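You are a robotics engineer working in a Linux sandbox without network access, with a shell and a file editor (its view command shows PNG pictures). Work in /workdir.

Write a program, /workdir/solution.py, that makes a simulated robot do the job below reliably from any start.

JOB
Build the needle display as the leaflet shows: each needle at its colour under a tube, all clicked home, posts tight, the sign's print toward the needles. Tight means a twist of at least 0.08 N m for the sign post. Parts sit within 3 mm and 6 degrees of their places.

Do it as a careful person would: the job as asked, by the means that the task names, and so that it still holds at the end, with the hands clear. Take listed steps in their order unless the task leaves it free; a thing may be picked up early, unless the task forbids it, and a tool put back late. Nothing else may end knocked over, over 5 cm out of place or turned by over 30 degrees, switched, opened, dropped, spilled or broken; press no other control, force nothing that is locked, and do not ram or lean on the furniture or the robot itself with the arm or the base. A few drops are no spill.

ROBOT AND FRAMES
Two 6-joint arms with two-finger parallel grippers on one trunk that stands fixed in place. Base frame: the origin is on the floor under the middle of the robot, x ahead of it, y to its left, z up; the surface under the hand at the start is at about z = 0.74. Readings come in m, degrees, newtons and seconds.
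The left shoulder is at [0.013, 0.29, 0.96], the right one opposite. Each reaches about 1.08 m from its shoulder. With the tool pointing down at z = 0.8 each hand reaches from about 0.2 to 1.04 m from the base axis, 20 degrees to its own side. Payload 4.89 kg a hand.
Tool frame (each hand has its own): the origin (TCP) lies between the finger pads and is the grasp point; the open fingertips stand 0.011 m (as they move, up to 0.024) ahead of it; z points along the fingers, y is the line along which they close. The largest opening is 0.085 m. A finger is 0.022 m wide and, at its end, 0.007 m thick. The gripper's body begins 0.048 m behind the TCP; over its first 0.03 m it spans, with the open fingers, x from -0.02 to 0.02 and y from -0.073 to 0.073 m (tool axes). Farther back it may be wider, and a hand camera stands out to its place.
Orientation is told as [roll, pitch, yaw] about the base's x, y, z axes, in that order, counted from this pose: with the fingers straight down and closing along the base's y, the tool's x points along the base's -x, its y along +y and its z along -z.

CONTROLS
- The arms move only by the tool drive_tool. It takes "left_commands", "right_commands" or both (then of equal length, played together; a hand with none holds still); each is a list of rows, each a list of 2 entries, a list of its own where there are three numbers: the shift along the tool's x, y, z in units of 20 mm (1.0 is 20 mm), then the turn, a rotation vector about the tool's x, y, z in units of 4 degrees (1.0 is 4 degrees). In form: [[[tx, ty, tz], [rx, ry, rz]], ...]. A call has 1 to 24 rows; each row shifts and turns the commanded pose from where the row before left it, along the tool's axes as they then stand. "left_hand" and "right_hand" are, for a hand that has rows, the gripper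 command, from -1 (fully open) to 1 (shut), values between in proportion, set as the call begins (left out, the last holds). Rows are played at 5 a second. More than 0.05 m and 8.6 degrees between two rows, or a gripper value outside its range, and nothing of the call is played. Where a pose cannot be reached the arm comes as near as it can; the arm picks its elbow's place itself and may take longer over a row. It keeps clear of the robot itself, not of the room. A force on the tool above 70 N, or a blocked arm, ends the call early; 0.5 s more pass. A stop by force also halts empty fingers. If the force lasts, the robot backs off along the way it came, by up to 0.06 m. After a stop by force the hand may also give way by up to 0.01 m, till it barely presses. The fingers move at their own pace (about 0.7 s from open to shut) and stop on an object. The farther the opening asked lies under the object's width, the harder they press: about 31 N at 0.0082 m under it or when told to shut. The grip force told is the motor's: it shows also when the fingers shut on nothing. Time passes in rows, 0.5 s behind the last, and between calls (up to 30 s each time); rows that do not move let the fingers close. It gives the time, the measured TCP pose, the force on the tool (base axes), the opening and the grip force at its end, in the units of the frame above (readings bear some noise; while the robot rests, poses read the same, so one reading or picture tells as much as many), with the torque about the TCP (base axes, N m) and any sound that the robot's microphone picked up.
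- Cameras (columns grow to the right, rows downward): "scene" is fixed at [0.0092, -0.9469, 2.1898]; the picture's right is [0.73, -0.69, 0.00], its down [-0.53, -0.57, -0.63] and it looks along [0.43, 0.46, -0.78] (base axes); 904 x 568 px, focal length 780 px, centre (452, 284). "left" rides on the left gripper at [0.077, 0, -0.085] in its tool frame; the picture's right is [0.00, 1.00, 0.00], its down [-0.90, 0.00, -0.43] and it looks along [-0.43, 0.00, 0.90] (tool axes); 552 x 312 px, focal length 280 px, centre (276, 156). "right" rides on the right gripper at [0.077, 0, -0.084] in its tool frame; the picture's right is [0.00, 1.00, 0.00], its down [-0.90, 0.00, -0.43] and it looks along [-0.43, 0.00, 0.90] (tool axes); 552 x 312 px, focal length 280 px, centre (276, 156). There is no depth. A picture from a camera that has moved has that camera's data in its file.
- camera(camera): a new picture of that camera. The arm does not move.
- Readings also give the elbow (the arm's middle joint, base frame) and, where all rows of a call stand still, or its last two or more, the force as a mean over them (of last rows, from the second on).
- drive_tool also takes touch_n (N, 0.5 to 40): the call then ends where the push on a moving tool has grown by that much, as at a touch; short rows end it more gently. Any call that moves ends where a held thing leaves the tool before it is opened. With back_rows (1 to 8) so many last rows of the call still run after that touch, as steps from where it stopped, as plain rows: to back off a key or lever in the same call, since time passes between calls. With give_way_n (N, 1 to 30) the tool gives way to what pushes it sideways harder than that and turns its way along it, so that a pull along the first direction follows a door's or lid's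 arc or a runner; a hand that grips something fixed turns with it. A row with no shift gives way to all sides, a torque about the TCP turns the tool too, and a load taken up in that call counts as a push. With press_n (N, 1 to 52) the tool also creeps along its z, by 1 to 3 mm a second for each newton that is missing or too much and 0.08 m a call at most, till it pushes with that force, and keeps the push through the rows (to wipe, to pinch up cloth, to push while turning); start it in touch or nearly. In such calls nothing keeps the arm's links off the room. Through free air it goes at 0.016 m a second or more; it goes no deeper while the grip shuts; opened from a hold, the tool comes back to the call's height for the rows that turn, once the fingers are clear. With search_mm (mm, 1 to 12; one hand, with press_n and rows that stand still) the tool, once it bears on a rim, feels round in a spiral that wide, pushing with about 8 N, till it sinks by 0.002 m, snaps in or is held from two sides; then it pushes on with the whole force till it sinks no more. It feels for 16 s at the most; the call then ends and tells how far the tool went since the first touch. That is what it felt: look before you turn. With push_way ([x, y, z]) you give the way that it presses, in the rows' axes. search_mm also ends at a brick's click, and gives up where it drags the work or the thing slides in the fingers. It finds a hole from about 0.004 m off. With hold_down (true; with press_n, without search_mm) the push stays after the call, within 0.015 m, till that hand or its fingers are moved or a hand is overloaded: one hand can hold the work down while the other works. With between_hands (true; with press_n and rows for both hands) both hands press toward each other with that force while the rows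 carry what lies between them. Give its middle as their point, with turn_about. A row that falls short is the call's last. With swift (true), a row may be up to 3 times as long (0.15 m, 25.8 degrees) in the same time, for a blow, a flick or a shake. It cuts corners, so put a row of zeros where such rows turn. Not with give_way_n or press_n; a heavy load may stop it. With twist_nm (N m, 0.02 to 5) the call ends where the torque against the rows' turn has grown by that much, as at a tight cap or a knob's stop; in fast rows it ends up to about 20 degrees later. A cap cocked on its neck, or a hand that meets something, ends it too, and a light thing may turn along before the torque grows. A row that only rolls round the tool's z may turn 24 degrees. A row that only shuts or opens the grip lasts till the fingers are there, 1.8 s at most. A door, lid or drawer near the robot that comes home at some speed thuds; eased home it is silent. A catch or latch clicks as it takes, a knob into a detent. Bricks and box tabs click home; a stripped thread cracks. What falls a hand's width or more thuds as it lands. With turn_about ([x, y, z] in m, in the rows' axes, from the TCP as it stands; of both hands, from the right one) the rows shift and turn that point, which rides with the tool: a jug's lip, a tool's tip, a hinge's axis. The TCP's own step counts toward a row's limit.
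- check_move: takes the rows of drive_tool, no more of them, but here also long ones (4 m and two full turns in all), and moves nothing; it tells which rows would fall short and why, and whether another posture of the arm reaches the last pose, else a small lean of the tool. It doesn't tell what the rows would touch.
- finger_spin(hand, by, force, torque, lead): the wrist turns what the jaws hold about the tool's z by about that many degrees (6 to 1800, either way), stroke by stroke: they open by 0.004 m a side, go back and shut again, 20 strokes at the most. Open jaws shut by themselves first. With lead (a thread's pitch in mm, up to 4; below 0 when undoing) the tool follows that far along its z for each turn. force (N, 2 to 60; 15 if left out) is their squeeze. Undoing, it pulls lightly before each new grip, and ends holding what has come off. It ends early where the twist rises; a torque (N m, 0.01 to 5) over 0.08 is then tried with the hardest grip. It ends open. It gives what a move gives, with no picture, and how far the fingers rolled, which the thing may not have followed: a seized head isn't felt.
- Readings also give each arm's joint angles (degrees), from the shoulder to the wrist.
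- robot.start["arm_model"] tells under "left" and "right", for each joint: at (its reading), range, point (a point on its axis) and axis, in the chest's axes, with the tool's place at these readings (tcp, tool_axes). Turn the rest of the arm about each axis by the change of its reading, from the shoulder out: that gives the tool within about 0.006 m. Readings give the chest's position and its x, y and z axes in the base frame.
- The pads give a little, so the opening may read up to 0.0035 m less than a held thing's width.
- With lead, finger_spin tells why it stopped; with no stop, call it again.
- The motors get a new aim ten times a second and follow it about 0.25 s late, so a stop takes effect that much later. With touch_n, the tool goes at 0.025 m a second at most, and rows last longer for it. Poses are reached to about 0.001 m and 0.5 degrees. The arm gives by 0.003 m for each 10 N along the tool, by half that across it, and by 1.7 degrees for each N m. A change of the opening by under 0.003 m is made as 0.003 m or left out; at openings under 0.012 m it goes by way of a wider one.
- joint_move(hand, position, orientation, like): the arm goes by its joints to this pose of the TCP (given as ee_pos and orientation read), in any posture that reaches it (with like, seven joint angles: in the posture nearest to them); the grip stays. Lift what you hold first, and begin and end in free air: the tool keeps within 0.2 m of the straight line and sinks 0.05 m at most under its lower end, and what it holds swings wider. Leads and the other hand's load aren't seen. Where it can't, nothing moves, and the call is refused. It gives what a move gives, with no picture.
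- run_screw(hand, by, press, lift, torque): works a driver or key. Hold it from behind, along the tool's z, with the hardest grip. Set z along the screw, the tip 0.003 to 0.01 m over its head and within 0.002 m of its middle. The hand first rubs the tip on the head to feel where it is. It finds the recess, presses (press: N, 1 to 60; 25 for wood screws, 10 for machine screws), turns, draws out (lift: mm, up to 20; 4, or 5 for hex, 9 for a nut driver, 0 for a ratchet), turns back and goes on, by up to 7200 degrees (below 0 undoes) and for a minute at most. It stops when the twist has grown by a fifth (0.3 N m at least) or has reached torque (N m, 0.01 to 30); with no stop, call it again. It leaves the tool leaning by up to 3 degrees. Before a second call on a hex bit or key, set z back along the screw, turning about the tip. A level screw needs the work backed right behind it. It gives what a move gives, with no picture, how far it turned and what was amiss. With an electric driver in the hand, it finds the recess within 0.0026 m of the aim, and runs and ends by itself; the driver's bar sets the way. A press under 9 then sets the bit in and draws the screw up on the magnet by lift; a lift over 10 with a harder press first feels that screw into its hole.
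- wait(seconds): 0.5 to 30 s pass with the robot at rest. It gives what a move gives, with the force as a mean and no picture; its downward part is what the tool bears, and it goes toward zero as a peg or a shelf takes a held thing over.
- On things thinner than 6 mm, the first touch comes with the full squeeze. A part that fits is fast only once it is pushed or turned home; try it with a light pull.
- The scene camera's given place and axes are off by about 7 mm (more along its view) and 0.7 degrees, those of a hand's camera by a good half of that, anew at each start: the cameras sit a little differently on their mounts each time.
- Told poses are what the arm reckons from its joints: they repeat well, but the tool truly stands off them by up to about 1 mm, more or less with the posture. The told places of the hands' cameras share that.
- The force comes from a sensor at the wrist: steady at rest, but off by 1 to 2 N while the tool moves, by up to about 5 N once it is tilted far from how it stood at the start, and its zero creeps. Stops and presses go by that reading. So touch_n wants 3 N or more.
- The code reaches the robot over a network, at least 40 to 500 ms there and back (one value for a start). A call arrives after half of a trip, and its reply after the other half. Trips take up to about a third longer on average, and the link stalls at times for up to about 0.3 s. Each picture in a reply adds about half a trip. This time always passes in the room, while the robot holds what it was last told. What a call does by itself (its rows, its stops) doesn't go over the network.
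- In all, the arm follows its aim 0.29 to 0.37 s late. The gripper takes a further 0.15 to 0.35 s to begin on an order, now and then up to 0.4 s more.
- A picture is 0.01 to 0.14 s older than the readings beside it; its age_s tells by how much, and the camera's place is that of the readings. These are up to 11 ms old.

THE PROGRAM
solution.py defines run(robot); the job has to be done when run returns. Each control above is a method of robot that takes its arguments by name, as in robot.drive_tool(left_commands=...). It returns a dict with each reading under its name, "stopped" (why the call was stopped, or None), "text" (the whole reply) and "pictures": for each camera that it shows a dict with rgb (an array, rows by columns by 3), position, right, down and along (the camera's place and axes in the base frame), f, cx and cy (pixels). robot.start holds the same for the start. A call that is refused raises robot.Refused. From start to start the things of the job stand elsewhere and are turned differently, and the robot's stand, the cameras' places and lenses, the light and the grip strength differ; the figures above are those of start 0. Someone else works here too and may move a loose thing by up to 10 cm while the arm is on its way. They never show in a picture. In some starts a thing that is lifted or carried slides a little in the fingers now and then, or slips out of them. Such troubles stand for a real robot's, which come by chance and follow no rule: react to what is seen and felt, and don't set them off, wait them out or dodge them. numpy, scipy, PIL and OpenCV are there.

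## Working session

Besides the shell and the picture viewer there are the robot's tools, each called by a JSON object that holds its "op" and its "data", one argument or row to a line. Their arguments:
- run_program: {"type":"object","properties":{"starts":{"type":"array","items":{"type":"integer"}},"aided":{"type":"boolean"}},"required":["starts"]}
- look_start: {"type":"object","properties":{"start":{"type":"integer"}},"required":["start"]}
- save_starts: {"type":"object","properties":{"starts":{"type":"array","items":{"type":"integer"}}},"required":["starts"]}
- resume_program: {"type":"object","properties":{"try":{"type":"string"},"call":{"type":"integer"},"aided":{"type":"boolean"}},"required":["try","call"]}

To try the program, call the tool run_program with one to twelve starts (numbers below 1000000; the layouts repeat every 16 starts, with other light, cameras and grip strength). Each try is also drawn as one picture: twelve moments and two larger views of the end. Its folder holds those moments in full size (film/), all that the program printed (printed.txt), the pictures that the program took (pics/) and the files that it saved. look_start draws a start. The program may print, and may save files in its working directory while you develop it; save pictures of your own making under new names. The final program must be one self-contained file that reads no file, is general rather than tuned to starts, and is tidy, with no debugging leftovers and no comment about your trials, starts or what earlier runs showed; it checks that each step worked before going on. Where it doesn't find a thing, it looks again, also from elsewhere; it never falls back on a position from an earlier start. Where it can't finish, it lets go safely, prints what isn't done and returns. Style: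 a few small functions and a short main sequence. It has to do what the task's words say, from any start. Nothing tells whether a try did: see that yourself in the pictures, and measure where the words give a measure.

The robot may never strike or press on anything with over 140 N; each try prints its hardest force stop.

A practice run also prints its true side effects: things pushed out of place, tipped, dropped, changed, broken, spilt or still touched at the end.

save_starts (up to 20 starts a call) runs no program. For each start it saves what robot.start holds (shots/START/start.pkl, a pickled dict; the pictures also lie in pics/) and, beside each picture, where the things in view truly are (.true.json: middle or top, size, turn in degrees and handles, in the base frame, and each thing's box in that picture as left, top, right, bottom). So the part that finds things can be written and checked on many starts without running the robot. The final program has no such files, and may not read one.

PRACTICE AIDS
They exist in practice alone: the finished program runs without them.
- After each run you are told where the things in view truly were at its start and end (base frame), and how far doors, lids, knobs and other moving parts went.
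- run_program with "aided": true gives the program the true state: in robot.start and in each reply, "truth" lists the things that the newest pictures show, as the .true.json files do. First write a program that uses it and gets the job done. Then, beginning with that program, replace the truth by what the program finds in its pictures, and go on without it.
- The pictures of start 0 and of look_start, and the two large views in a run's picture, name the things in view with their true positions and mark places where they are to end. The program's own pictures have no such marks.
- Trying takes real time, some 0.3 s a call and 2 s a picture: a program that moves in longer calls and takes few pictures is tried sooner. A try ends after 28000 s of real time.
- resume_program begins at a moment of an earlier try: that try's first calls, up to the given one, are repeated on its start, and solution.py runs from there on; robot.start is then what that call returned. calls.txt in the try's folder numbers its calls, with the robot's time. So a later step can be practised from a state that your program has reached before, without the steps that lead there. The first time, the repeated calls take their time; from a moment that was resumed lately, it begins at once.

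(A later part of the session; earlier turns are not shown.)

View /workdir/view/x.png

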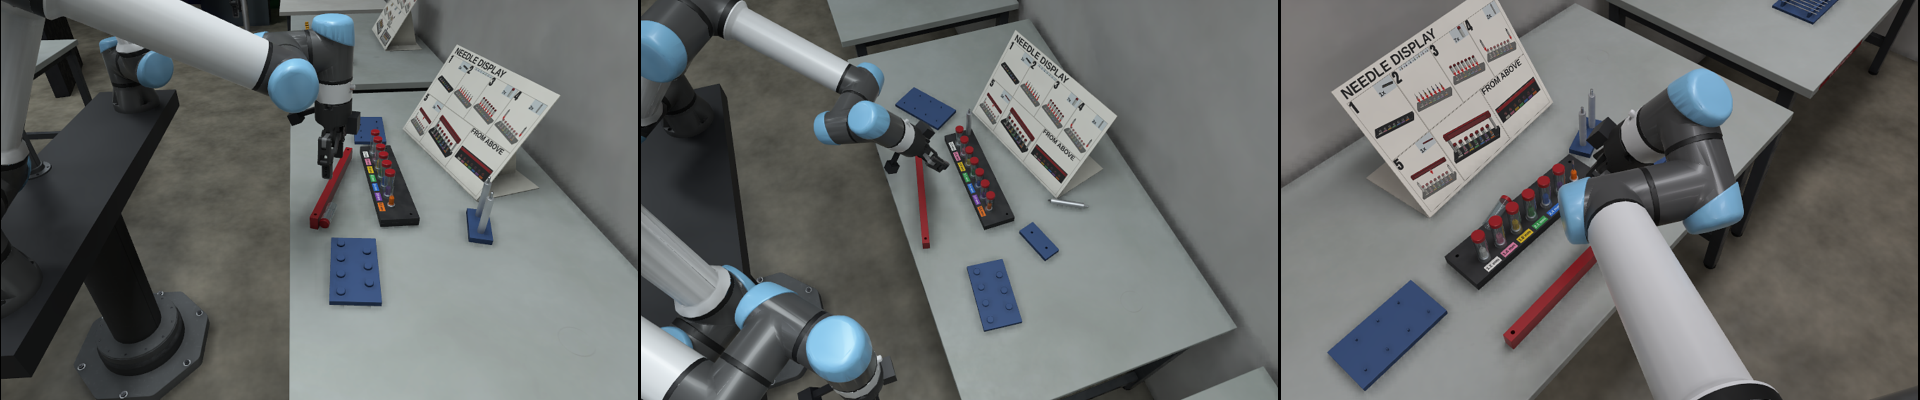

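```bash
cd /workdir && ls && md5sum solution.py solution_036_final.py.bak && wc -l src/*.py && cat build.sh
```

```text
b152_436.pkl
b152_574.pkl
b152_710.pkl
body.py
brief.py
build.sh
edlib.py
endv.py
exp
f1.py
f2.py
f3.py
geo.py
lib0.py
lk.py
mont.py
ns
off.py
old
ortho.py
p1.py
p2.py
p3.py
p4.py
p5.py
par.sh
pd.py
pics
runs
sh.py
shots
solution.py
solution_036_final.py.bak
src
src_015
src_016
src_018
src_020
src_023
src_031
src_036
src_ok014
start0
sv
t1.py
t10.py
t11.py
t12.py
t13.py
t14.py
t15.py
t16.py
t17.py
t18.py
t19.py
t2.py
t20.py
t21.py
t22.py
t23.py
t24.py
t25.py
t26.py
t27.py
t28.py
t29.py
t3.py
t30.py
t31.py
t32.py
t33.py
t34.py
t35.py
t36.py
t37.py
t38.py
t39.py
t4.py
t40.py
t41.py
t42.py
t43.py
t44.py
t45.py
t46.py
t47.py
t48.py
t5.py
t6.py
t7.py
t8.py
t9.py
un.py
v1.py
v10.py
v11.py
v12.py
v13.py
v14.py
v15.py
v16.py
v17.py
v18.py
v19.py
v2.py
v20.py
v3.py
v4.py
v5.py
v6.py
v7.py
v8.py
v9.py
view
wb.py
b8a0fff99555f6cf52e3258c01376a19  solution.py
964c7bac25b83dcfce7f45ff91957dff  solution_036_final.py.bak
   88 src/a_core.py
  106 src/b_arm.py
  130 src/c_shapes.py
  164 src/d_view.py
  105 src/e_base.py
  238 src/f_find.py
  183 src/g_bench.py
  168 src/h_pick.py
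  411 src/i_job.py
 1593 total
#!/bin/bash
# usage: ./build.sh [experiment.py]
cd /workdir; cat src/*.py $1 > solution.py; python3 -c "import ast;ast.parse(open('solution.py').read())" && wc -l solution.py
```

```bash
cd /workdir && cat src/g_bench.py src/h_pick.py
```

```text
# ---------------------------------------------------------------- moving among the things

PARK = shift(0.42, -0.62, 1.05) @ DOWN      # of the right arm
DETOURS = sorted(itertools.product((0, 3, 6, 10, 15, 22), (0, 15, 35)), key=sum)


class Bench:
    """The two arms and what is known about the things on the table."""

    def __init__(self, robot):
        self.arms = [Arm(robot, side, self) for side in ('left', 'right')]
        self.base = None
        self.bare = None            # the places where the table is seen to be bare
        self.fixtures, self.pegs, self.loose = [], [], []
        self.tried = []             # the tool poses of the grasps so far
        self.released = {}          # for each kind of part, the pose in which it last left a hand
        self.clicks = 0             # how many parts are clicked home, going by the snaps and pops that were heard
        self.last_pop = np.eye(4)   # where the hand was at the last pop
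        self.fitted, self.tight = {}, set()     # the seats that are filled, and the posts that are screwed in

    def things(self, but=None):
        parts = [('base', shift(0.036, 0, 0)), *(('collar', seat) for seat in COLLARS.values()), *self.fitted.values()]
        built = [] if self.base is None else [Thing(kind, self.base @ seat) for kind, seat in parts]
        among_studs = not but or but.kind == 'tube' and not but.standing
        return [thing for thing in built + self.fixtures + self.pegs + self.loose
                if thing is not but and (among_studs or thing.kind != 'studs')]

    def lacking(self, names=SEATS):
        return [name for name in names if name not in self.fitted]

    def exposed(self):
        """The fitted parts by name, but for the posts and the needles under tubes."""
        return {name: Thing(kind, self.base @ seat) for name, (kind, seat) in self.fitted.items()
                if kind != 'post' and kind + ' tube' not in self.fitted}

    def doubt(self, tool):
        """What speaks against a grasp that was tried before."""
        return 0.003 * sum(np.linalg.norm(tool[:3, 3] - tried[:3, 3]) < 0.006
                           and np.abs(np.diag(tool.T @ tried)[:3]).min() > 0.965 for tried in self.tried)

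    def other(self, arm):
        return self.arms[arm is self.arms[0]]

    def arms_for(self, point):
        """Both arms, the nearer one first."""
        return self.arms if point[1] > 0 else self.arms[::-1]


def room(arm, postures, opening, things, held=None):
    """The least gap between the things and an arm, with what it holds, over these postures."""
    if any(angles is None for angles in postures):
        return -np.inf
    hand, spheres = hand_spheres(opening), []
    if held:
        hand = np.vstack([hand, np.pad(apply(held.pose, held.shape.points), [(0, 0), (0, 1)])])
    for tool, links in map(arm.skeleton, postures):
        links = np.vstack([np.linspace(*links[:2], 6), links[2:]])
        spheres += [np.c_[apply(tool, hand[:, :3]), hand[:, 3]], np.c_[links, np.full(len(links), 0.062)]]
    spheres = np.concatenate(spheres)
    return (np.minimum(spheres[:, 2] - TABLE, gap_to(things, spheres[:, :3])) - spheres[:, 3]).min()


def route(arm, goal, opening, things):
    """Tool poses that lead to a goal by the joints, with the arm raised and folded as far as the things ask."""
    start, end = arm.angles, arm.joints(goal, 5)
    need = room(arm, [start, end], opening, things, arm.held)
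    for lift, fold in DETOURS if end is not None else []:
        detour = np.array([0, -lift - fold / 2, fold, fold / 2 - lift, 0, 0])
        count = int(((np.abs(end - start) + 3 * np.abs(detour)) / [2.5, 2.5, 4, 6, 6, 6]).max()) + 2
        t = np.linspace(0, np.pi, count + 1)[1:, None]
        way = (start + (end - start) * (1 - np.cos(t)) / 2 + detour * np.sin(t)).clip(JOINT_LOW - 5, JOINT_HIGH + 5)
        if room(arm, way, opening, things, arm.held) > min(0.02, need - 0.2 * abs(need)):
            poses = [arm.skeleton(angles)[0] for angles in way]
            return [pose for a, b in zip([arm.pose] + poses, poses) for pose in line(a, b, 0.042, 7.5)]
    return None


def go(bench, arm, goal, opening=None):
    """Takes an arm through free air to a pose; tells if there was a way."""
    way = route(arm, goal, opening or arm.opening, bench.things())
    if way and arm.drive(way, opening):
        raise Trouble('the arm was stopped on its way')
    return bool(way)


def park(bench, arm):
    place = arm.mirror @ PARK @ arm.mirror
    if not near(arm.pose, place, 0.03, 10) and not go(bench, arm, place):
        raise Trouble('the %s arm finds no way back' % arm.side)


def travel(bench, arm, goal, opening=None):
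    park(bench, bench.other(arm))
    if not go(bench, arm, goal, opening):
        raise Trouble('the %s arm finds no free way' % arm.side)


def gaze(point, distance, heading, lean):
    """The tool pose from which the hand's camera sees a point clear of the fingers."""
    ray = apply(turn('y', -18), distance * UP)
    return shift(point) @ turn('yz', [-lean, heading]) @ DOWN @ shift(-ray - [0.077, 0, -0.085])


def look_at(bench, arm, point, distance, heading=0, lean=5):
    """A view of a point from about this distance, heading and lean, or from as near to them as the arm gets."""
    park(bench, bench.other(arm))
    changes = itertools.product((0, 0.04, 0.08, 0.14), (0, 20, -20, 45, -45, 90, -90), (0, 10, 20, 30, -15))
    for farther, aside, flatter in sorted(changes, key=lambda c: 400 * c[0] + abs(c[1]) + abs(c[2])):
        pose = gaze(point, distance + farther, heading + aside, lean + flatter)
        if room(arm, [arm.joints(pose)], arm.opening, bench.things(), arm.held) > 0.025 and go(bench, arm, pose):
            return arm.look()
    raise Trouble('there is no way to look at a place')


# ---------------------------------------------------------------- looking round

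def sweep(bench, arm, heading):
    """Views of an arm's half of the table, with the camera turned to this heading."""
    arm.grip(FULL_OPENING)
    side, ahead = 1 if arm.side == 'left' else -1, np.cos(np.radians(heading))
    rows = [(0.64, 5, 1), (0.78, 5, -1), (0.92, 20, 1)]
    return [look_at(bench, arm, [x + 0.04 * (1 - ahead), side * y, TABLE], 0.31, side * heading, lean * ahead)
            for x, lean, order in rows for y in (0.48, 0.26, 0.04)[::order]]


def best_base(views):
    view, labels = max(((view, find_labels(view)) for view in views), key=lambda sighting: len(sighting[1]))
    if len(labels) < 3:
        raise Trouble('the labels on the base are not in view')
    return rough_base(view, labels)


def learn_camera(bench, arm, views):
    """Finds out how the hand's camera sits, from these views and more of the base's labels."""
    point = apply(best_base(views), [0, 0.06 if arm.side == 'left' else -0.06, 0])
    views += [look_at(bench, arm, point, 0.22, heading, lean) for heading, lean in ((-90, 0), (0, 25), (90, 0))]
    arm.camera_error = calibrate(views)[0]
    for view in views:
        view.correct(arm.camera_error)


def blank(views, outlines):
    """Takes what is accounted for out of the views, so that it isn't taken for something else."""
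    for view, outline in itertools.product(views, outlines):
        view.hide(outline, 3)


def find_parts(bench, views, plan, kind):
    """The loose parts of a kind, on the table or standing on their seats."""
    seats = [bench.base @ SEATS[name][1] for name in bench.lacking() if SEATS[name][0] == kind]
    if not seats:
        return []
    if kind == 'sign':
        return find_sign(plan, views, bench.released)
    if kind in COLOURS:
        blank(views, [apply(bench.base, LABELS[kind] + LABEL_CORNERS)])
    found = find_on_seats(views, kind, seats)
    found += find_rods(views, kind, len(seats), bench.things() + found)
    if kind == 'post':
        found = [post for post in found if post.standing]
        blank(views, [post.outline for post in found])
        found += find_rods(views, kind, len(seats), bench.things() + found)
    return sorted(found, key=rank)[:len(seats)]


def survey(bench, headings):
    """Looks over the whole table and finds all things on it anew."""
    views = []
    for arm in bench.arms[::-1]:
        seen = [view for heading in headings for view in sweep(bench, arm, heading)]
        if not arm.camera_error.any():
            learn_camera(bench, arm, seen)
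        views += seen
    plan = from_above(views)
    bench.base, bench.bare = best_base(views), (np.abs(plan) < [0.08, 0.08, 0.35]).all(-1)
    uncovered = {colour for view in views for colour in find_labels(view)}
    blank(views, [apply(bench.base, LABELS[colour] + LABEL_CORNERS) for colour in uncovered]
          + [Thing(kind, bench.base @ seat).outline for kind, seat in bench.fitted.values()])
    bench.fixtures, bench.loose = (bench.fixtures[:1] or [find_leaflet(plan)]) + find_boards(plan, views), []
    for kind in ['sign', 'tube', 'post'] + COLOURS[::-1]:
        bench.loose += find_parts(bench, views, plan, kind)


# ---------------------------------------------------------------- planning a move

ROOMY, TIGHT = 0.008, -0.002
WIDE, NARROW = 0.009, 0.006     # the play with which the fingers come down on a part, and leave it
EASY_POSTURE = np.array([0, 30, 75, 105, 90, 0])

# How a part is handled: the height of the fingertips on it when it stands and when it lies, the height
# from which the hand comes straight down, and the heights and widths at which it can be held just to shift it.
Handling = collections.namedtuple('Handling', 'standing lying rise holds')
HANDLING = {'tube': Handling(0.053, 0.054, 0.075, [(0.033, 0.022), (0.012, 0.022), (0.054, 0.022)]),
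            'post': Handling(0.08, 0.04, 0.055, [(0.057, 0.016), (0.025, 0.016), (0.09, 0.016)]),
            'sign': Handling(0.02, None, 0.035, []),
            **dict.fromkeys(COLOURS, Handling(0.008, 0.0155, 0.06, [(0.013, 0.012), (0.006, 0.012)]))}

# A grasp is the tool's pose in the part's frame; the goal is where the action is to leave the part.
Grasp = collections.namedtuple('Grasp', 'pose width')
Plan = collections.namedtuple('Plan', 'merit action arm part grasp goal')


def best(options):
    return max(options, key=lambda option: option[0], default=(-np.inf, None))


def grasp_on(width, height, lean, depth, corner=0, flip=0):
    """A grasp with the fingertips' middle, or a corner, at this height and that deep beyond a part's axis."""
    return Grasp(shift(depth, 0, height) @ turn('y', -lean) @ DOWN
                 @ shift(0.011 * corner, 0, -tip_reach(width)) @ turn('z', flip), width)


def spun(grasp, angle):
    return grasp._replace(pose=turn('z', angle) @ grasp.pose)


def seating_grasps(part):
    """The grasps from which a part can go straight to its seat."""
    handling, radius = HANDLING[part.kind], part.shape.radius
    width = 2 * radius
    if part.kind == 'sign':
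        return [spun(grasp_on(width, handling.standing, lean, 0.005, 0, flip), side) for side in (90, -90)
                for lean, flip in ((10, 0), (25, 0), (10, 180), (25, 180), (35, 180), (45, 180)) if part.standing]
    if part.standing:
        return [grasp_on(width, handling.standing, lean, 0.003) for lean in (15, 25, 35, 45)]
    return [grasp_on(width, handling.lying, lean, radius - 0.0024, 1) for lean in (45, 38, 52)
            if part.on_table or part.kind == 'tube']


def sign_grasps(roll):
    """The off-centre grasps from above on a sign that has rolled so far about its length."""
    width, height = (0.034, -0.003) if abs(roll) == 90 else (0.02, 0.003)
    return [Grasp(shift(0, -offset * side, SHAPES['sign'].anchor) @ turn('zy', [90 * side, roll])
                  @ grasp_on(width, height, lean, 0, 0, flip).pose, width)
            for offset, side, lean, flip in grid((0.06, 0.12, 0.155), (1, -1), (0, 20, 35), (0, 180))]


def carrying_grasps(part):
    """The grasps from above by which a part can be set down elsewhere as it is, each with how insecure it is."""
    if part.kind == 'sign':
        yield from ((grasp, 10 * abs(grasp.pose[1, 3])) for grasp in sign_grasps(0))
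        return
    radius = HANDLING[part.kind].holds[0][1] / 2
    stances = [*grid([90], (0, 0.7, -0.7, 1.15, -1.15)), (65, 1), (115, -1), (45, 1), (135, -1)]
    bites = [(radius - 0.003, 0), (0.004, 0), *grid([0.0035], (20, -20)), *grid([0.0016], (10, -10, 35, -35))]
    for (height, width), (lean, corner), (depth, roll), flip in itertools.product(
            HANDLING[part.kind].holds, stances, bites, (0, 180)):
        risk = (depth < 0.002) + (abs(roll) > 30) + (abs(corner) > 1) + (abs(lean - 90) > 30)
        yield spun(grasp_on(width, height, lean, depth, corner, flip), roll), risk
    length, edges = part.shape.length, [(0, 0), (0, 0.6), *grid((0, 8, 16, 22), [0.85])]
    for (roll, edge), side, flip in itertools.product(edges, (1, -1), (90, -90)) if part.kind != 'post' else []:
        ends = grasp_on(length, length / 2, 90, min(0.005, radius - 0.003)).pose @ shift(0, 0.011 * edge * side, 0)
        yield spun(Grasp(ends @ turn('z', flip), length), roll * side), 2 * (part.kind != 'tube') + (edge > 0.7)


def access(arm, part_pose, kind, grasp, play, things):
    """How good a grasp is to come straight down to: the room on the way, less a little for an awkward posture."""
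    pose, opening = part_pose @ grasp.pose, grasp.width + play
    angles = arm.joints(pose)
    gap = room(arm, [angles], opening, things)
    if gap < TIGHT:
        return -np.inf
    way = [arm.joints(backed(pose, z)) for z in np.linspace(0.006, HANDLING[kind].rise + 0.004, 5)]
    gap = min(ROOMY, gap + 0.006 * (gap > 0.0005), room(arm, way, opening, things))
    return gap - 6e-6 * np.abs(angles - EASY_POSTURE).sum() if gap > TIGHT else -np.inf


def direct_plans(bench, arm, parts, seat):
    """The ways for an arm to take one of these parts straight to the seat."""
    seat, goals = bench.base @ seat, {}
    for part in parts:
        things = bench.things(part)
        for k, grasp in enumerate(seating_grasps(part)):
            merit, angle = best((access(arm, part.pose, part.kind, spun(grasp, angle), WIDE, things), angle)
                                for angle in (part.spins if part.standing else [0]))
            if merit == -np.inf:
                continue
            if (part.standing, k) not in goals:
                deep = seat if part.kind in COLOURS else raised(seat, -0.004)       # it may slide up in the fingers
                goals[part.standing, k] = best((access(arm, deep, part.kind, spun(grasp, end), NARROW, things), end)
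                                               for end in part.spins)
            goal_merit, end = goals[part.standing, k]
            yield Plan(np.dot(sorted([merit, goal_merit]), [0.9, 0.1]), insert, arm, part, spun(grasp, angle),
                       inverse(bench.base) @ seat @ turn('z', end - angle))


def inland(area, points):
    """How deep these points lie within an area of the table."""
    cells = (points - GRID[0, 0])[..., :2] / CELL
    return ndimage.map_coordinates(ndimage.distance_transform_edt(area) * CELL, np.moveaxis(cells, -1, 0), order=0)


def resting_places(bench, arm, kind, standing):
    """Poses on bare table in which a part has room all round, and can be taken from to its seat."""
    bare, things, shape = ndimage.binary_closing(bench.bare, iterations=2), bench.things(), SHAPES[kind]
    table, points = ndimage.binary_fill_holes(bare), GRID[::8, ::8].reshape(-1, 3)
    points = points[inland(bare, points) > 0.035]
    cost = (np.linalg.norm(apply(arm.mirror, points) - [0.74, -0.25, TABLE], axis=1)
            - 12 * np.minimum(gap_to(things, points), 0.075) - 12 * np.minimum(inland(table, points), 0.12))
    stance = np.eye(4) if standing else shift(-shape.length / 2, 0, shape.radius) @ turn('y', 90)
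    poses = np.array([shift(x, y, TABLE) @ turn('z', yaw) @ stance
                      for x, y, _ in points[np.argsort(cost)[:24:4]] for yaw in range(0, 360, 30)])
    outlines = np.array([apply(pose, shape.points) for pose in poses])
    free = (gap_to(things, outlines).min(1) > 0.008) & (inland(table, outlines).min(1) > 0.015)
    return [pose for pose in poses[free]
            if access(arm, pose, kind, seating_grasps(Thing(kind, pose))[0], WIDE, things) > 0.005][:24]


def detour_plans(bench, arm, parts, _):
    """The ways for an arm to set one of these parts down where it is easier to take."""
    parts = [part for part in parts if part.standing == (part.kind == 'sign')]
    ways = [(access(arm, part.pose, part.kind, grasp, WIDE, things) - 0.001 * risk
             - bench.doubt(part.pose @ grasp.pose), part, grasp)
            for part in parts for things in [bench.things(part)] for grasp, risk in carrying_grasps(part)]
    ways = sorted((way for way in ways if way[0] > -np.inf), key=lambda way: -way[0])[:6]
    places = resting_places(bench, arm, parts[0].kind, parts[0].standing) if ways else []
    for merit, part, grasp in ways:
        goal_merit, goal = best((access(arm, pose, part.kind, grasp, NARROW, bench.things(part)), pose)
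                                for pose in places)
        yield Plan(min(merit, goal_merit) - 0.003, lay_down, arm, part, grasp, goal)


def righting_plans(bench, arm, parts, _):
    """The ways for an arm to take a fallen sign, and hold its top edge out to the other arm."""
    for sign, roll in itertools.product([part for part in parts if part.kind == 'sign'], (90, -90, 180, -180)):
        goal = shift(0.6, 0, 1.0) @ turn('zyz', [180 * (roll > 0), abs(roll) / 2, 90 * arm.mirror[1, 1]])
        for grasp in sign_grasps(roll) if (sign.pose @ turn('y', roll))[2, 2] > 0.8 else []:
            if arm.joints(goal @ grasp.pose) is not None:
                merit = access(arm, sign.pose, 'sign', grasp, WIDE, bench.things(sign)) - 0.01 * abs(grasp.pose[1, 3])
                yield Plan(merit, hand_over, arm, sign, grasp, goal)


def choose(bench, names):
    """The best next move towards filling one of these seats, and that seat's name."""
    firsts = {SEATS[name][0]: name for name in names[::-1]}
    options = []
    for name in sorted(firsts.values(), key=names.index):
        kind, seat = SEATS[name]
        parts, space = [part for part in bench.loose if part.kind == kind], Thing(kind, bench.base @ seat)
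        parts = [part for part in parts if space.distance(part.outline).min() < 0.003] or parts     # in the way first
        arms = bench.arms_for(parts[0].anchor) if parts else []
        for family, arm in itertools.product((direct_plans, detour_plans, righting_plans), arms):
            options += [(plan.merit - bench.doubt(plan.part.pose @ plan.grasp.pose), plan, name)
                        for plan in family(bench, arm, parts, seat) if plan.merit > -np.inf]
            if best(options)[0] > 0.002:
                return best(options)[1:]
    if not options:
        raise Trouble('no part for the %s is to be seen, or to be got at' % names[0])
    return best(options)[1:]
```

```bash
cd /workdir && cat src/i_job.py
```

```text
# ---------------------------------------------------------------- picking up and putting down

def feel_to(arm, pose, force=4):
    """Moves slowly until something is touched; gives the distance that was left."""
    for _ in range(2):
        if not arm.move(pose, 0.005, touch_n=force) or apart(arm.pose, pose)[0] < 0.014:
            break
    return apart(arm.pose, pose)[0]


def find_base(bench, arm, seat):
    """Measures the base's place anew from the labels by a seat."""
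    for distance, heading in ((0.2, 0), (0.3, 30), (0.36, -30)):
        point = apply(bench.base, [0.01, np.clip(seat[1, 3], -0.09, 0.09), 0])
        view = look_at(bench, arm, point, distance, heading, 10)
        labels = find_labels(view)
        if len(labels) > 3:
            bench.base = rough_base(view, labels)
            return
    raise Trouble('the base is not where it was')


def look_closely(bench, plan):
    """Fits the part's pose to a view from the side and to one from over the grasp; tells if the plan still holds."""
    arm, part, before, tool = plan.arm, plan.part, plan.part.pose, plan.part.pose @ plan.grasp.pose
    across = (part.pose if part.rolls else tool)[:3, 1]
    heading = (np.degrees(np.arctan2(across[1], across[0])) + 90) % 180 - 90
    middle = apply(part.pose, part.shape.length / 2 * UP)
    views = [look_at(bench, arm, middle, 0.28 if part.kind == 'sign' else 0.2, heading, 20)]
    travel(bench, arm, backed(tool, HANDLING[part.kind].rise), plan.grasp.width + WIDE)
    views.append(arm.look())
    fitted = fit_sign(part, views, bench.released) if part.kind == 'sign' else fit_rod(part, views)
    if fitted.clarity < (1 if part.rolls else 0.65) or scores(part.shape, [part.pose], views[1:])[0] < 0.08:
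        raise Trouble('a part is not where it was')
    return (near(before, part.pose, 0.012, 12)
            and access(arm, part.pose, part.kind, plan.grasp, WIDE, bench.things(part)) > min(0, plan.merit) - 0.002)


def reach_down(bench, arm, tool, rise):
    """Lowers the fingers straight down to a pose, feeling for anything in their way."""
    bench.tried.append(tool)
    arm.settle(backed(tool, rise))
    if feel_to(arm, tool) > 0.003:
        raise Trouble('the fingers met something on their way down')


def way_up(bench, arm, tool, rise):
    """The way up from a grasp. A part from near the table's edge is first drawn inwards, low over the table."""
    inwards = bench.base[0, 3] - 0.02 - tool[0, 3]
    for share, height in grid((1, 0.7, 0.4), (0.025, 0.045)) if inwards > 0.02 else []:
        low, far = raised(tool, height), shift(share * inwards, 0, 0) @ tool
        way = [low] + line(low, raised(far, height), 0.02) + line(raised(far, height), raised(far, rise), 0.02)
        if room(arm, [arm.joints(pose) for pose in way], arm.opening, bench.things(), arm.held) > 0.006:
            return way
    return [raised(tool, 0.03), raised(tool, rise)]


def take_hold(arm, part, grasp):
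    """Shuts the fingers on a part, which centres it between them."""
    held = Thing(part.kind, inverse(arm.pose) @ part.pose)
    held.pose[1, 3] = inverse(grasp.pose)[1, 3]
    arm.grip(0)
    if abs(arm.opening - grasp.width) > 0.004:
        raise Trouble('the fingers did not get hold of a part')
    arm.held, arm.source = held, part.pose


def pick_up(bench, plan):
    arm, part = plan.arm, plan.part
    tool, rise = part.pose @ plan.grasp.pose, HANDLING[part.kind].rise
    reach_down(bench, arm, tool, rise)
    take_hold(arm, part, plan.grasp)
    bench.loose.remove(part)
    if part.kind in COLOURS and part.standing:
        bench.pegs.append(Thing('peg', part.pose))
    arm.drive([raised(tool, z) for z in (0.003, 0.008, 0.016)] + way_up(bench, arm, tool, rise))


def let_go(arm):
    """Opens the fingers a little and leaves upwards."""
    rise = HANDLING[arm.held.kind].rise
    arm.part_gone()
    arm.grip(arm.opening + NARROW)
    arm.move(backed(arm.pose, rise), 0.015)


def set_down(bench, arm, goal):
    tool, kind = goal @ inverse(arm.held.pose), arm.held.kind
    travel(bench, arm, raised(tool, HANDLING[kind].rise))
    arm.settle(raised(tool, HANDLING[kind].rise))
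    feel_to(arm, raised(tool, -0.008), 3)
    bench.loose.append(Thing(kind, goal))
    let_go(arm)


def lay_down(bench, plan, _):
    pick_up(bench, plan)
    set_down(bench, plan.arm, plan.goal)


def hand_over(bench, plan, _):
    """Stands a fallen sign up: the other arm takes it by its top edge and sets it down."""
    giver, taker = plan.arm, bench.other(plan.arm)
    pick_up(bench, plan)
    travel(bench, giver, plan.goal @ inverse(giver.held.pose))
    sign = Thing('sign', giver.pose @ giver.held.pose)
    _, grasp = best((taker.joints(sign.pose @ grasp.pose, -6) is not None, grasp)
                    for grasp in seating_grasps(Thing('sign', np.eye(4))))
    tool = sign.pose @ grasp.pose
    if not go(bench, taker, tool @ shift(0, 0, -0.07), 0.045) or feel_to(taker, tool) > 0.003:
        raise Trouble('the second hand does not get to the sign')
    take_hold(taker, sign, grasp)
    giver.held, taker.source = None, bench.base @ shift(-0.1, 0, TABLE - BASE_TOP)
    giver.grip(0.06)
    giver.move(giver.pose @ shift(0, 0, -0.07), 0.015)
    put_aside(bench, taker)


def put_aside(bench, arm):
    """Sets what an arm holds down on bare table, upright or lying as the part and the grasp allow."""
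    part, grasp, things = arm.held, Grasp(inverse(arm.held.pose), arm.opening), bench.things()
    for standing in {'post': [False], 'sign': [True]}.get(part.kind, [True, False]):
        for pose, angle in itertools.product(resting_places(bench, arm, part.kind, standing), part.spins):
            if access(arm, raised(pose, 0.008), part.kind, spun(grasp, angle), NARROW, things) > 0.002:
                return set_down(bench, arm, pose @ turn('z', angle))
    set_down(bench, arm, arm.source)


def pushes(block, part):
    """For a wall of a block that a part lies against: its normal, and poses of the shut fingers at it."""
    _, bottom, top, *half = block.shape.pieces[0]
    for side in range(4):
        wall = block.pose @ turn('z', 90 * side) @ shift(half[side % 2], 0, bottom + 0.005)
        x, y, _ = apply(inverse(wall), part.outline).T
        for aside, lean, flip in grid((y.min() - 0.025, y.max() + 0.025), (0, 10, 20, 30), (0, 180)):
            if abs(x.min()) < 0.015 and abs(aside) < half[1 - side % 2] - 0.01:
                gap = 0.004 + (top - bottom - 0.005) * np.tan(np.radians(lean))
                yield wall[:3, 0], wall @ shift(0, aside, 0) @ grasp_on(0, 0, lean, gap, -1, flip).pose


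def make_room(bench):
    """Pushes the base or a board a little away from the next part, if that lies against it; tells if it did."""
    wanted, things, options = [SEATS[name][0] for name in bench.lacking()[:1]], bench.things(), []
    for part, block, arm in itertools.product(bench.loose, things, bench.arms):
        if (part.kind in wanted and part.on_table and block.kind in ('base', 'board')
                and block.distance(part.outline).min() < 0.015):
            for normal, tool in pushes(block, part):
                way = [shift(-0.006 * normal) @ tool, *line(tool, raised(tool, 0.075), 0.015)]
                gap = room(arm, list(map(arm.joints, way)), 0, [thing for thing in things if thing is not block])
                options.append((gap - 0.003 * (1 + tool[2, 2]), arm, normal, tool))     # an upright hand is best
    if best(options)[0] < 0.002:
        return False
    _, arm, normal, tool = best(options)
    travel(bench, arm, raised(tool, 0.075), 0)
    reach_down(bench, arm, tool, 0.075)
    arm.move(shift(-0.028 * normal) @ tool, 0.004, touch_n=26)
    arm.drive([shift(0.008 * normal) @ raised(arm.pose, z) for z in np.linspace(0, 0.16, 9)])
    return True


# ---------------------------------------------------------------- seating

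def push(arm, force):
    arm.move(raised(arm.pose, -0.006 - YIELD * force), 0.0015, touch_n=force)


def search(arm, force, width):
    """Bears the held part down lightly and feels round for the way in; tells if it sank."""
    return arm.drive([arm.pose] * 3, press_n=force, search_mm=width, push_way=list(arm.pose[:3, :3].T @ -UP))


def height_over(arm, tool):
    return arm.pose[2, 3] - tool[2, 3]


def click_home(arm, tool):
    """Pushes a needle or a tube into its seat, where the tool has this pose; tells if it clicked."""
    unloaded, clicks = arm.force, arm.bench.clicks
    feel_to(arm, raised(tool, -0.006))
    for force, width in ((20, 0), (20, 3), (22, 0), (24, 5), (26, 0))[int(height_over(arm, tool) > 0.0035):]:
        if arm.bench.clicks != clicks or height_over(arm, tool) > 0.024:
            break
        if width:
            search(arm, force, width)
        else:
            push(arm, force)
        arm.relax(unloaded)
    return arm.bench.clicks > clicks


def find_hole(arm, tool):
    """Touches the base beside a hole with the post, then dips it in ever farther round; tells if it went in."""
    unloaded, beside = arm.force, shift(0.008, 0, 0) @ tool
    arm.settle(raised(beside, 0.03))
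    top = feel_to(arm, raised(beside, -0.008)) - 0.008
    for count, k in enumerate([*range(10), *range(20), *range(10), *range(50)]):
        spot = shift(apply(turn('z', 137.5 * count), [0.0007 * np.sqrt(k + 0.3 * (count > 0)), 0, top])) @ tool
        arm.move(raised(arm.pose, 0.004))
        arm.settle(raised(spot, 0.004))
        feel_to(arm, raised(spot, -0.011))
        if height_over(arm, spot) < -0.003:
            arm.relax(unloaded)
            return True
        top += np.clip(height_over(arm, spot), -0.0003, 0.0003)
    return False


def slip_on(arm, tool):
    """Lowers the sign onto the posts' pins; tells if it went all the way."""
    unloaded = arm.force
    for _ in range(2):
        feel_to(arm, raised(tool, -0.006))
    for width in (3, 5, 7):
        if 0.005 < height_over(arm, tool) < 0.024:
            search(arm, 10, width)
            arm.relax(unloaded)
    return abs(height_over(arm, tool)) < 0.005


def hover(bench, arm, goal):
    """Carries the held part to right over its seat; gives the tool's pose for it to be home."""
    tool = bench.base @ goal @ inverse(arm.held.pose)
    travel(bench, arm, raised(tool, HANDLING[arm.held.kind].rise))
    arm.settle(raised(tool, HANDLING[arm.held.kind].rise))
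    return tool


def seat_held(bench, arm, tool, name):
    """Brings the held part home from over its seat, and leaves it there."""
    kind = arm.held.kind
    if not {'post': find_hole, 'sign': slip_on}.get(kind, click_home)(arm, tool):
        arm.move(raised(tool, HANDLING[kind].rise), 0.005)
        raise Trouble('the %s did not go into its seat' % name)
    let_go(arm)
    bench.fitted[name] = SEATS[name]


def insert(bench, plan, name):
    """Picks a part up and puts it into the seat of this name."""
    arm = plan.arm
    pick_up(bench, plan)
    tool, view = hover(bench, arm, plan.goal), arm.look()
    labels = find_labels(view)
    if labels and not labels_in_place(view, labels.items(), bench.base, 0.005):
        find_base(bench, arm, plan.goal)
        tool = hover(bench, arm, plan.goal)
    seat_held(bench, arm, tool, name)


def press_again(bench, name):
    """Presses a fitted needle or tube down and tries it with a light pull; if it gives, it is seated anew."""
    kind, seat = SEATS[name]
    find_base(bench, bench.arms_for(apply(bench.base, seat[:3, 3]))[0], seat)
    del bench.fitted[name]
    part, rise = Thing(kind, bench.base @ seat), HANDLING[kind].rise
    plan = max((plan for arm in bench.arms for plan in direct_plans(bench, arm, [part], seat)), key=lambda p: p.merit)
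    arm, tool = plan.arm, part.pose @ plan.grasp.pose
    travel(bench, arm, backed(tool, rise), plan.grasp.width + WIDE)
    reach_down(bench, arm, tool, rise)
    unloaded = arm.force
    take_hold(arm, part, plan.grasp)
    push(arm, 22)
    arm.relax(unloaded)
    if arm.move(raised(arm.pose, 0.006), 0.0005, touch_n=3):
        let_go(arm)
        bench.fitted[name] = SEATS[name]
    else:
        seat_held(bench, arm, tool, name)


def make_up_for_pops(bench):
    """Presses the needles and tubes again, from the place of the last pop outwards, until no click is missing."""
    due, parts = sum(kind not in ('post', 'sign') for kind, _ in bench.fitted.values()), bench.exposed()
    for name in 2 * sorted(parts.keys() - {'sign'}, key=lambda name: apart(parts[name].pose, bench.last_pop)[0]):
        if bench.clicks < due:
            press_again(bench, name)
    if bench.clicks < due:
        print('Not done: a part was heard to pop out, and was not found.')
        bench.clicks = due


def fill(bench, names):
    """Fills these seats, shifting parts first where they lie awkwardly."""
    for _ in range(5 * len(names) + 3):
        make_up_for_pops(bench)
        if not bench.lacking(names):
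            return
        plan, name = choose(bench, bench.lacking(names))
        if plan.action is insert:
            find_base(bench, plan.arm, plan.goal)
        if look_closely(bench, plan):
            plan.action(bench, plan, name)
    raise Trouble('the parts do not stay where they are seen')


# ---------------------------------------------------------------- tightening

PITCH, TWIST, POST_WIDTH = 0.001, 0.15, 0.016


def stroke(post, lean, start, sweep):
    """The tool poses of one clockwise stroke on a post."""
    grasp = grasp_on(POST_WIDTH, 0.08, lean, 0.01 * np.sin(np.radians(lean)))
    return [post @ shift(0, 0, -PITCH * angle / 360) @ spun(grasp, start - angle).pose
            for angle in range(0, sweep + 1, 8)]


def best_stroke(bench, arm, post):
    """The most upright and longest stroke that the arm has reach and room for."""
    things = [thing for thing in bench.things() if not near(thing.pose, post, 0.001, 1)]
    for lean, sweep, start in itertools.product((0, 10, 20, 30), (192, 120), range(-180, 180, 15)):
        way = stroke(post, lean, start, sweep)
        postures = [arm.joints(pose) for pose in way + [raised(way[0], HANDLING['post'].rise)]]
        if room(arm, postures, POST_WIDTH + WIDE, things) > 0.004 and np.abs(np.diff(postures[:-1], axis=0)).max() < 20:
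            return way
    raise Trouble('there is no room to turn a post')


def tighten(bench, name):
    """Screws a post in, stroke by stroke, until it resists from the start of a stroke too."""
    seat, rise = SEATS[name][1], HANDLING['post'].rise
    arm = bench.arms_for(apply(bench.base, seat[:3, 3]))[0]
    find_base(bench, arm, seat)
    way, resisted = best_stroke(bench, arm, bench.base @ seat), False
    travel(bench, arm, raised(way[0], rise), POST_WIDTH + WIDE)
    reach_down(bench, arm, way[0], rise)
    for _ in range(24):
        arm.grip(0)
        if abs(arm.opening - POST_WIDTH) > 0.003:
            del bench.fitted[name]
            raise Trouble('the %s is not in its hole' % name)
        resisted, resisted_before = arm.drive(way[1:], twist_nm=TWIST), resisted
        reached = np.argmin([apart(arm.pose, pose)[1] for pose in way])
        drift = (arm.pose - way[reached])[:3, 3] * [0.5, 0.5, 0]
        way = [shift(drift) @ pose for pose in way]
        arm.grip(POST_WIDTH + WIDE)
        if resisted and resisted_before and reached < 5:
            bench.tight.add(name)
            arm.move(raised(arm.pose, rise), 0.015)
            return
        arm.drive(way[reached:0:-2] + way[:1], swift=True)
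    raise Trouble('the %s does not get tight' % name)


# ---------------------------------------------------------------- the job

STAGES = [list(SEATS)[:7], list(SEATS)[7:14], ['left post'], ['right post'], ['sign']]
SURVEY_HEADINGS = [[0], [0], [0, -150], [35], [-35, 150], [0], [20, -150]]      # by the setbacks in a row


def inspect(bench):
    """Looks the display over; a seat that turns out to be empty counts as not filled."""
    arm = max(bench.arms, key=lambda arm: arm.pose[0, 3])
    views = [look_at(bench, arm, apply(bench.base, [0.02, 0, 0.04]), 0.3, heading, 35) for heading in (-15, 15)]
    bench.base = best_base(views)
    shown = bench.exposed()
    for name, part in shown.items():
        backwards = name == 'sign' and lettering(part, -1, views) < 0
        if backwards or scores(part.shape, [part.pose], views, 0.002)[0] < 0.2:
            del bench.fitted[name]
    if bench.lacking(shown):
        raise Trouble('not in place: ' + ', '.join(bench.lacking(shown)))


def build(bench, setbacks):
    """Looks round, does what is left of the leaflet's steps, and takes the hands away."""
    survey(bench, SURVEY_HEADINGS[setbacks])
    if setbacks > 2 and make_room(bench):
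        survey(bench, SURVEY_HEADINGS[setbacks])
    for names in STAGES:
        fill(bench, names)
        if names[0].endswith('post'):
            if names[0] not in bench.tight:
                tighten(bench, names[0])
        elif 'sign' in names or 'sign' not in bench.released:       # a fallen sign may hide the other parts
            inspect(bench)
    for arm in bench.arms:
        park(bench, arm)


def free_hand(bench, arm):
    """Leaves a hand empty and well above the table."""
    if not arm.held:
        arm.grip(arm.opening + NARROW)
    arm.move(raised(arm.pose, max(0, TABLE + 0.16 - arm.pose[2, 3])), 0.015)
    if arm.held:
        put_aside(bench, arm)


def worked(robot, step, *arguments):
    try:
        step(*arguments)
    except (Trouble, ValueError, IndexError, robot.Refused) as trouble:
        print('Setback: %s.' % trouble)
        return False
    return True


def run(robot):
    bench, setbacks, most = Bench(robot), 0, 0
    while setbacks < len(SURVEY_HEADINGS):
        if worked(robot, build, bench, setbacks):
            return
        for arm in bench.arms:
            worked(robot, free_hand, bench, arm)
        setbacks = 1 if len(bench.fitted) > most else setbacks + 1
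        most = max(most, len(bench.fitted))
    loose_posts = [name + ' tight' for name in ('left post', 'right post') if name not in bench.tight]
    print('Not done:', ', '.join(bench.lacking() + loose_posts) or 'the last check')
```

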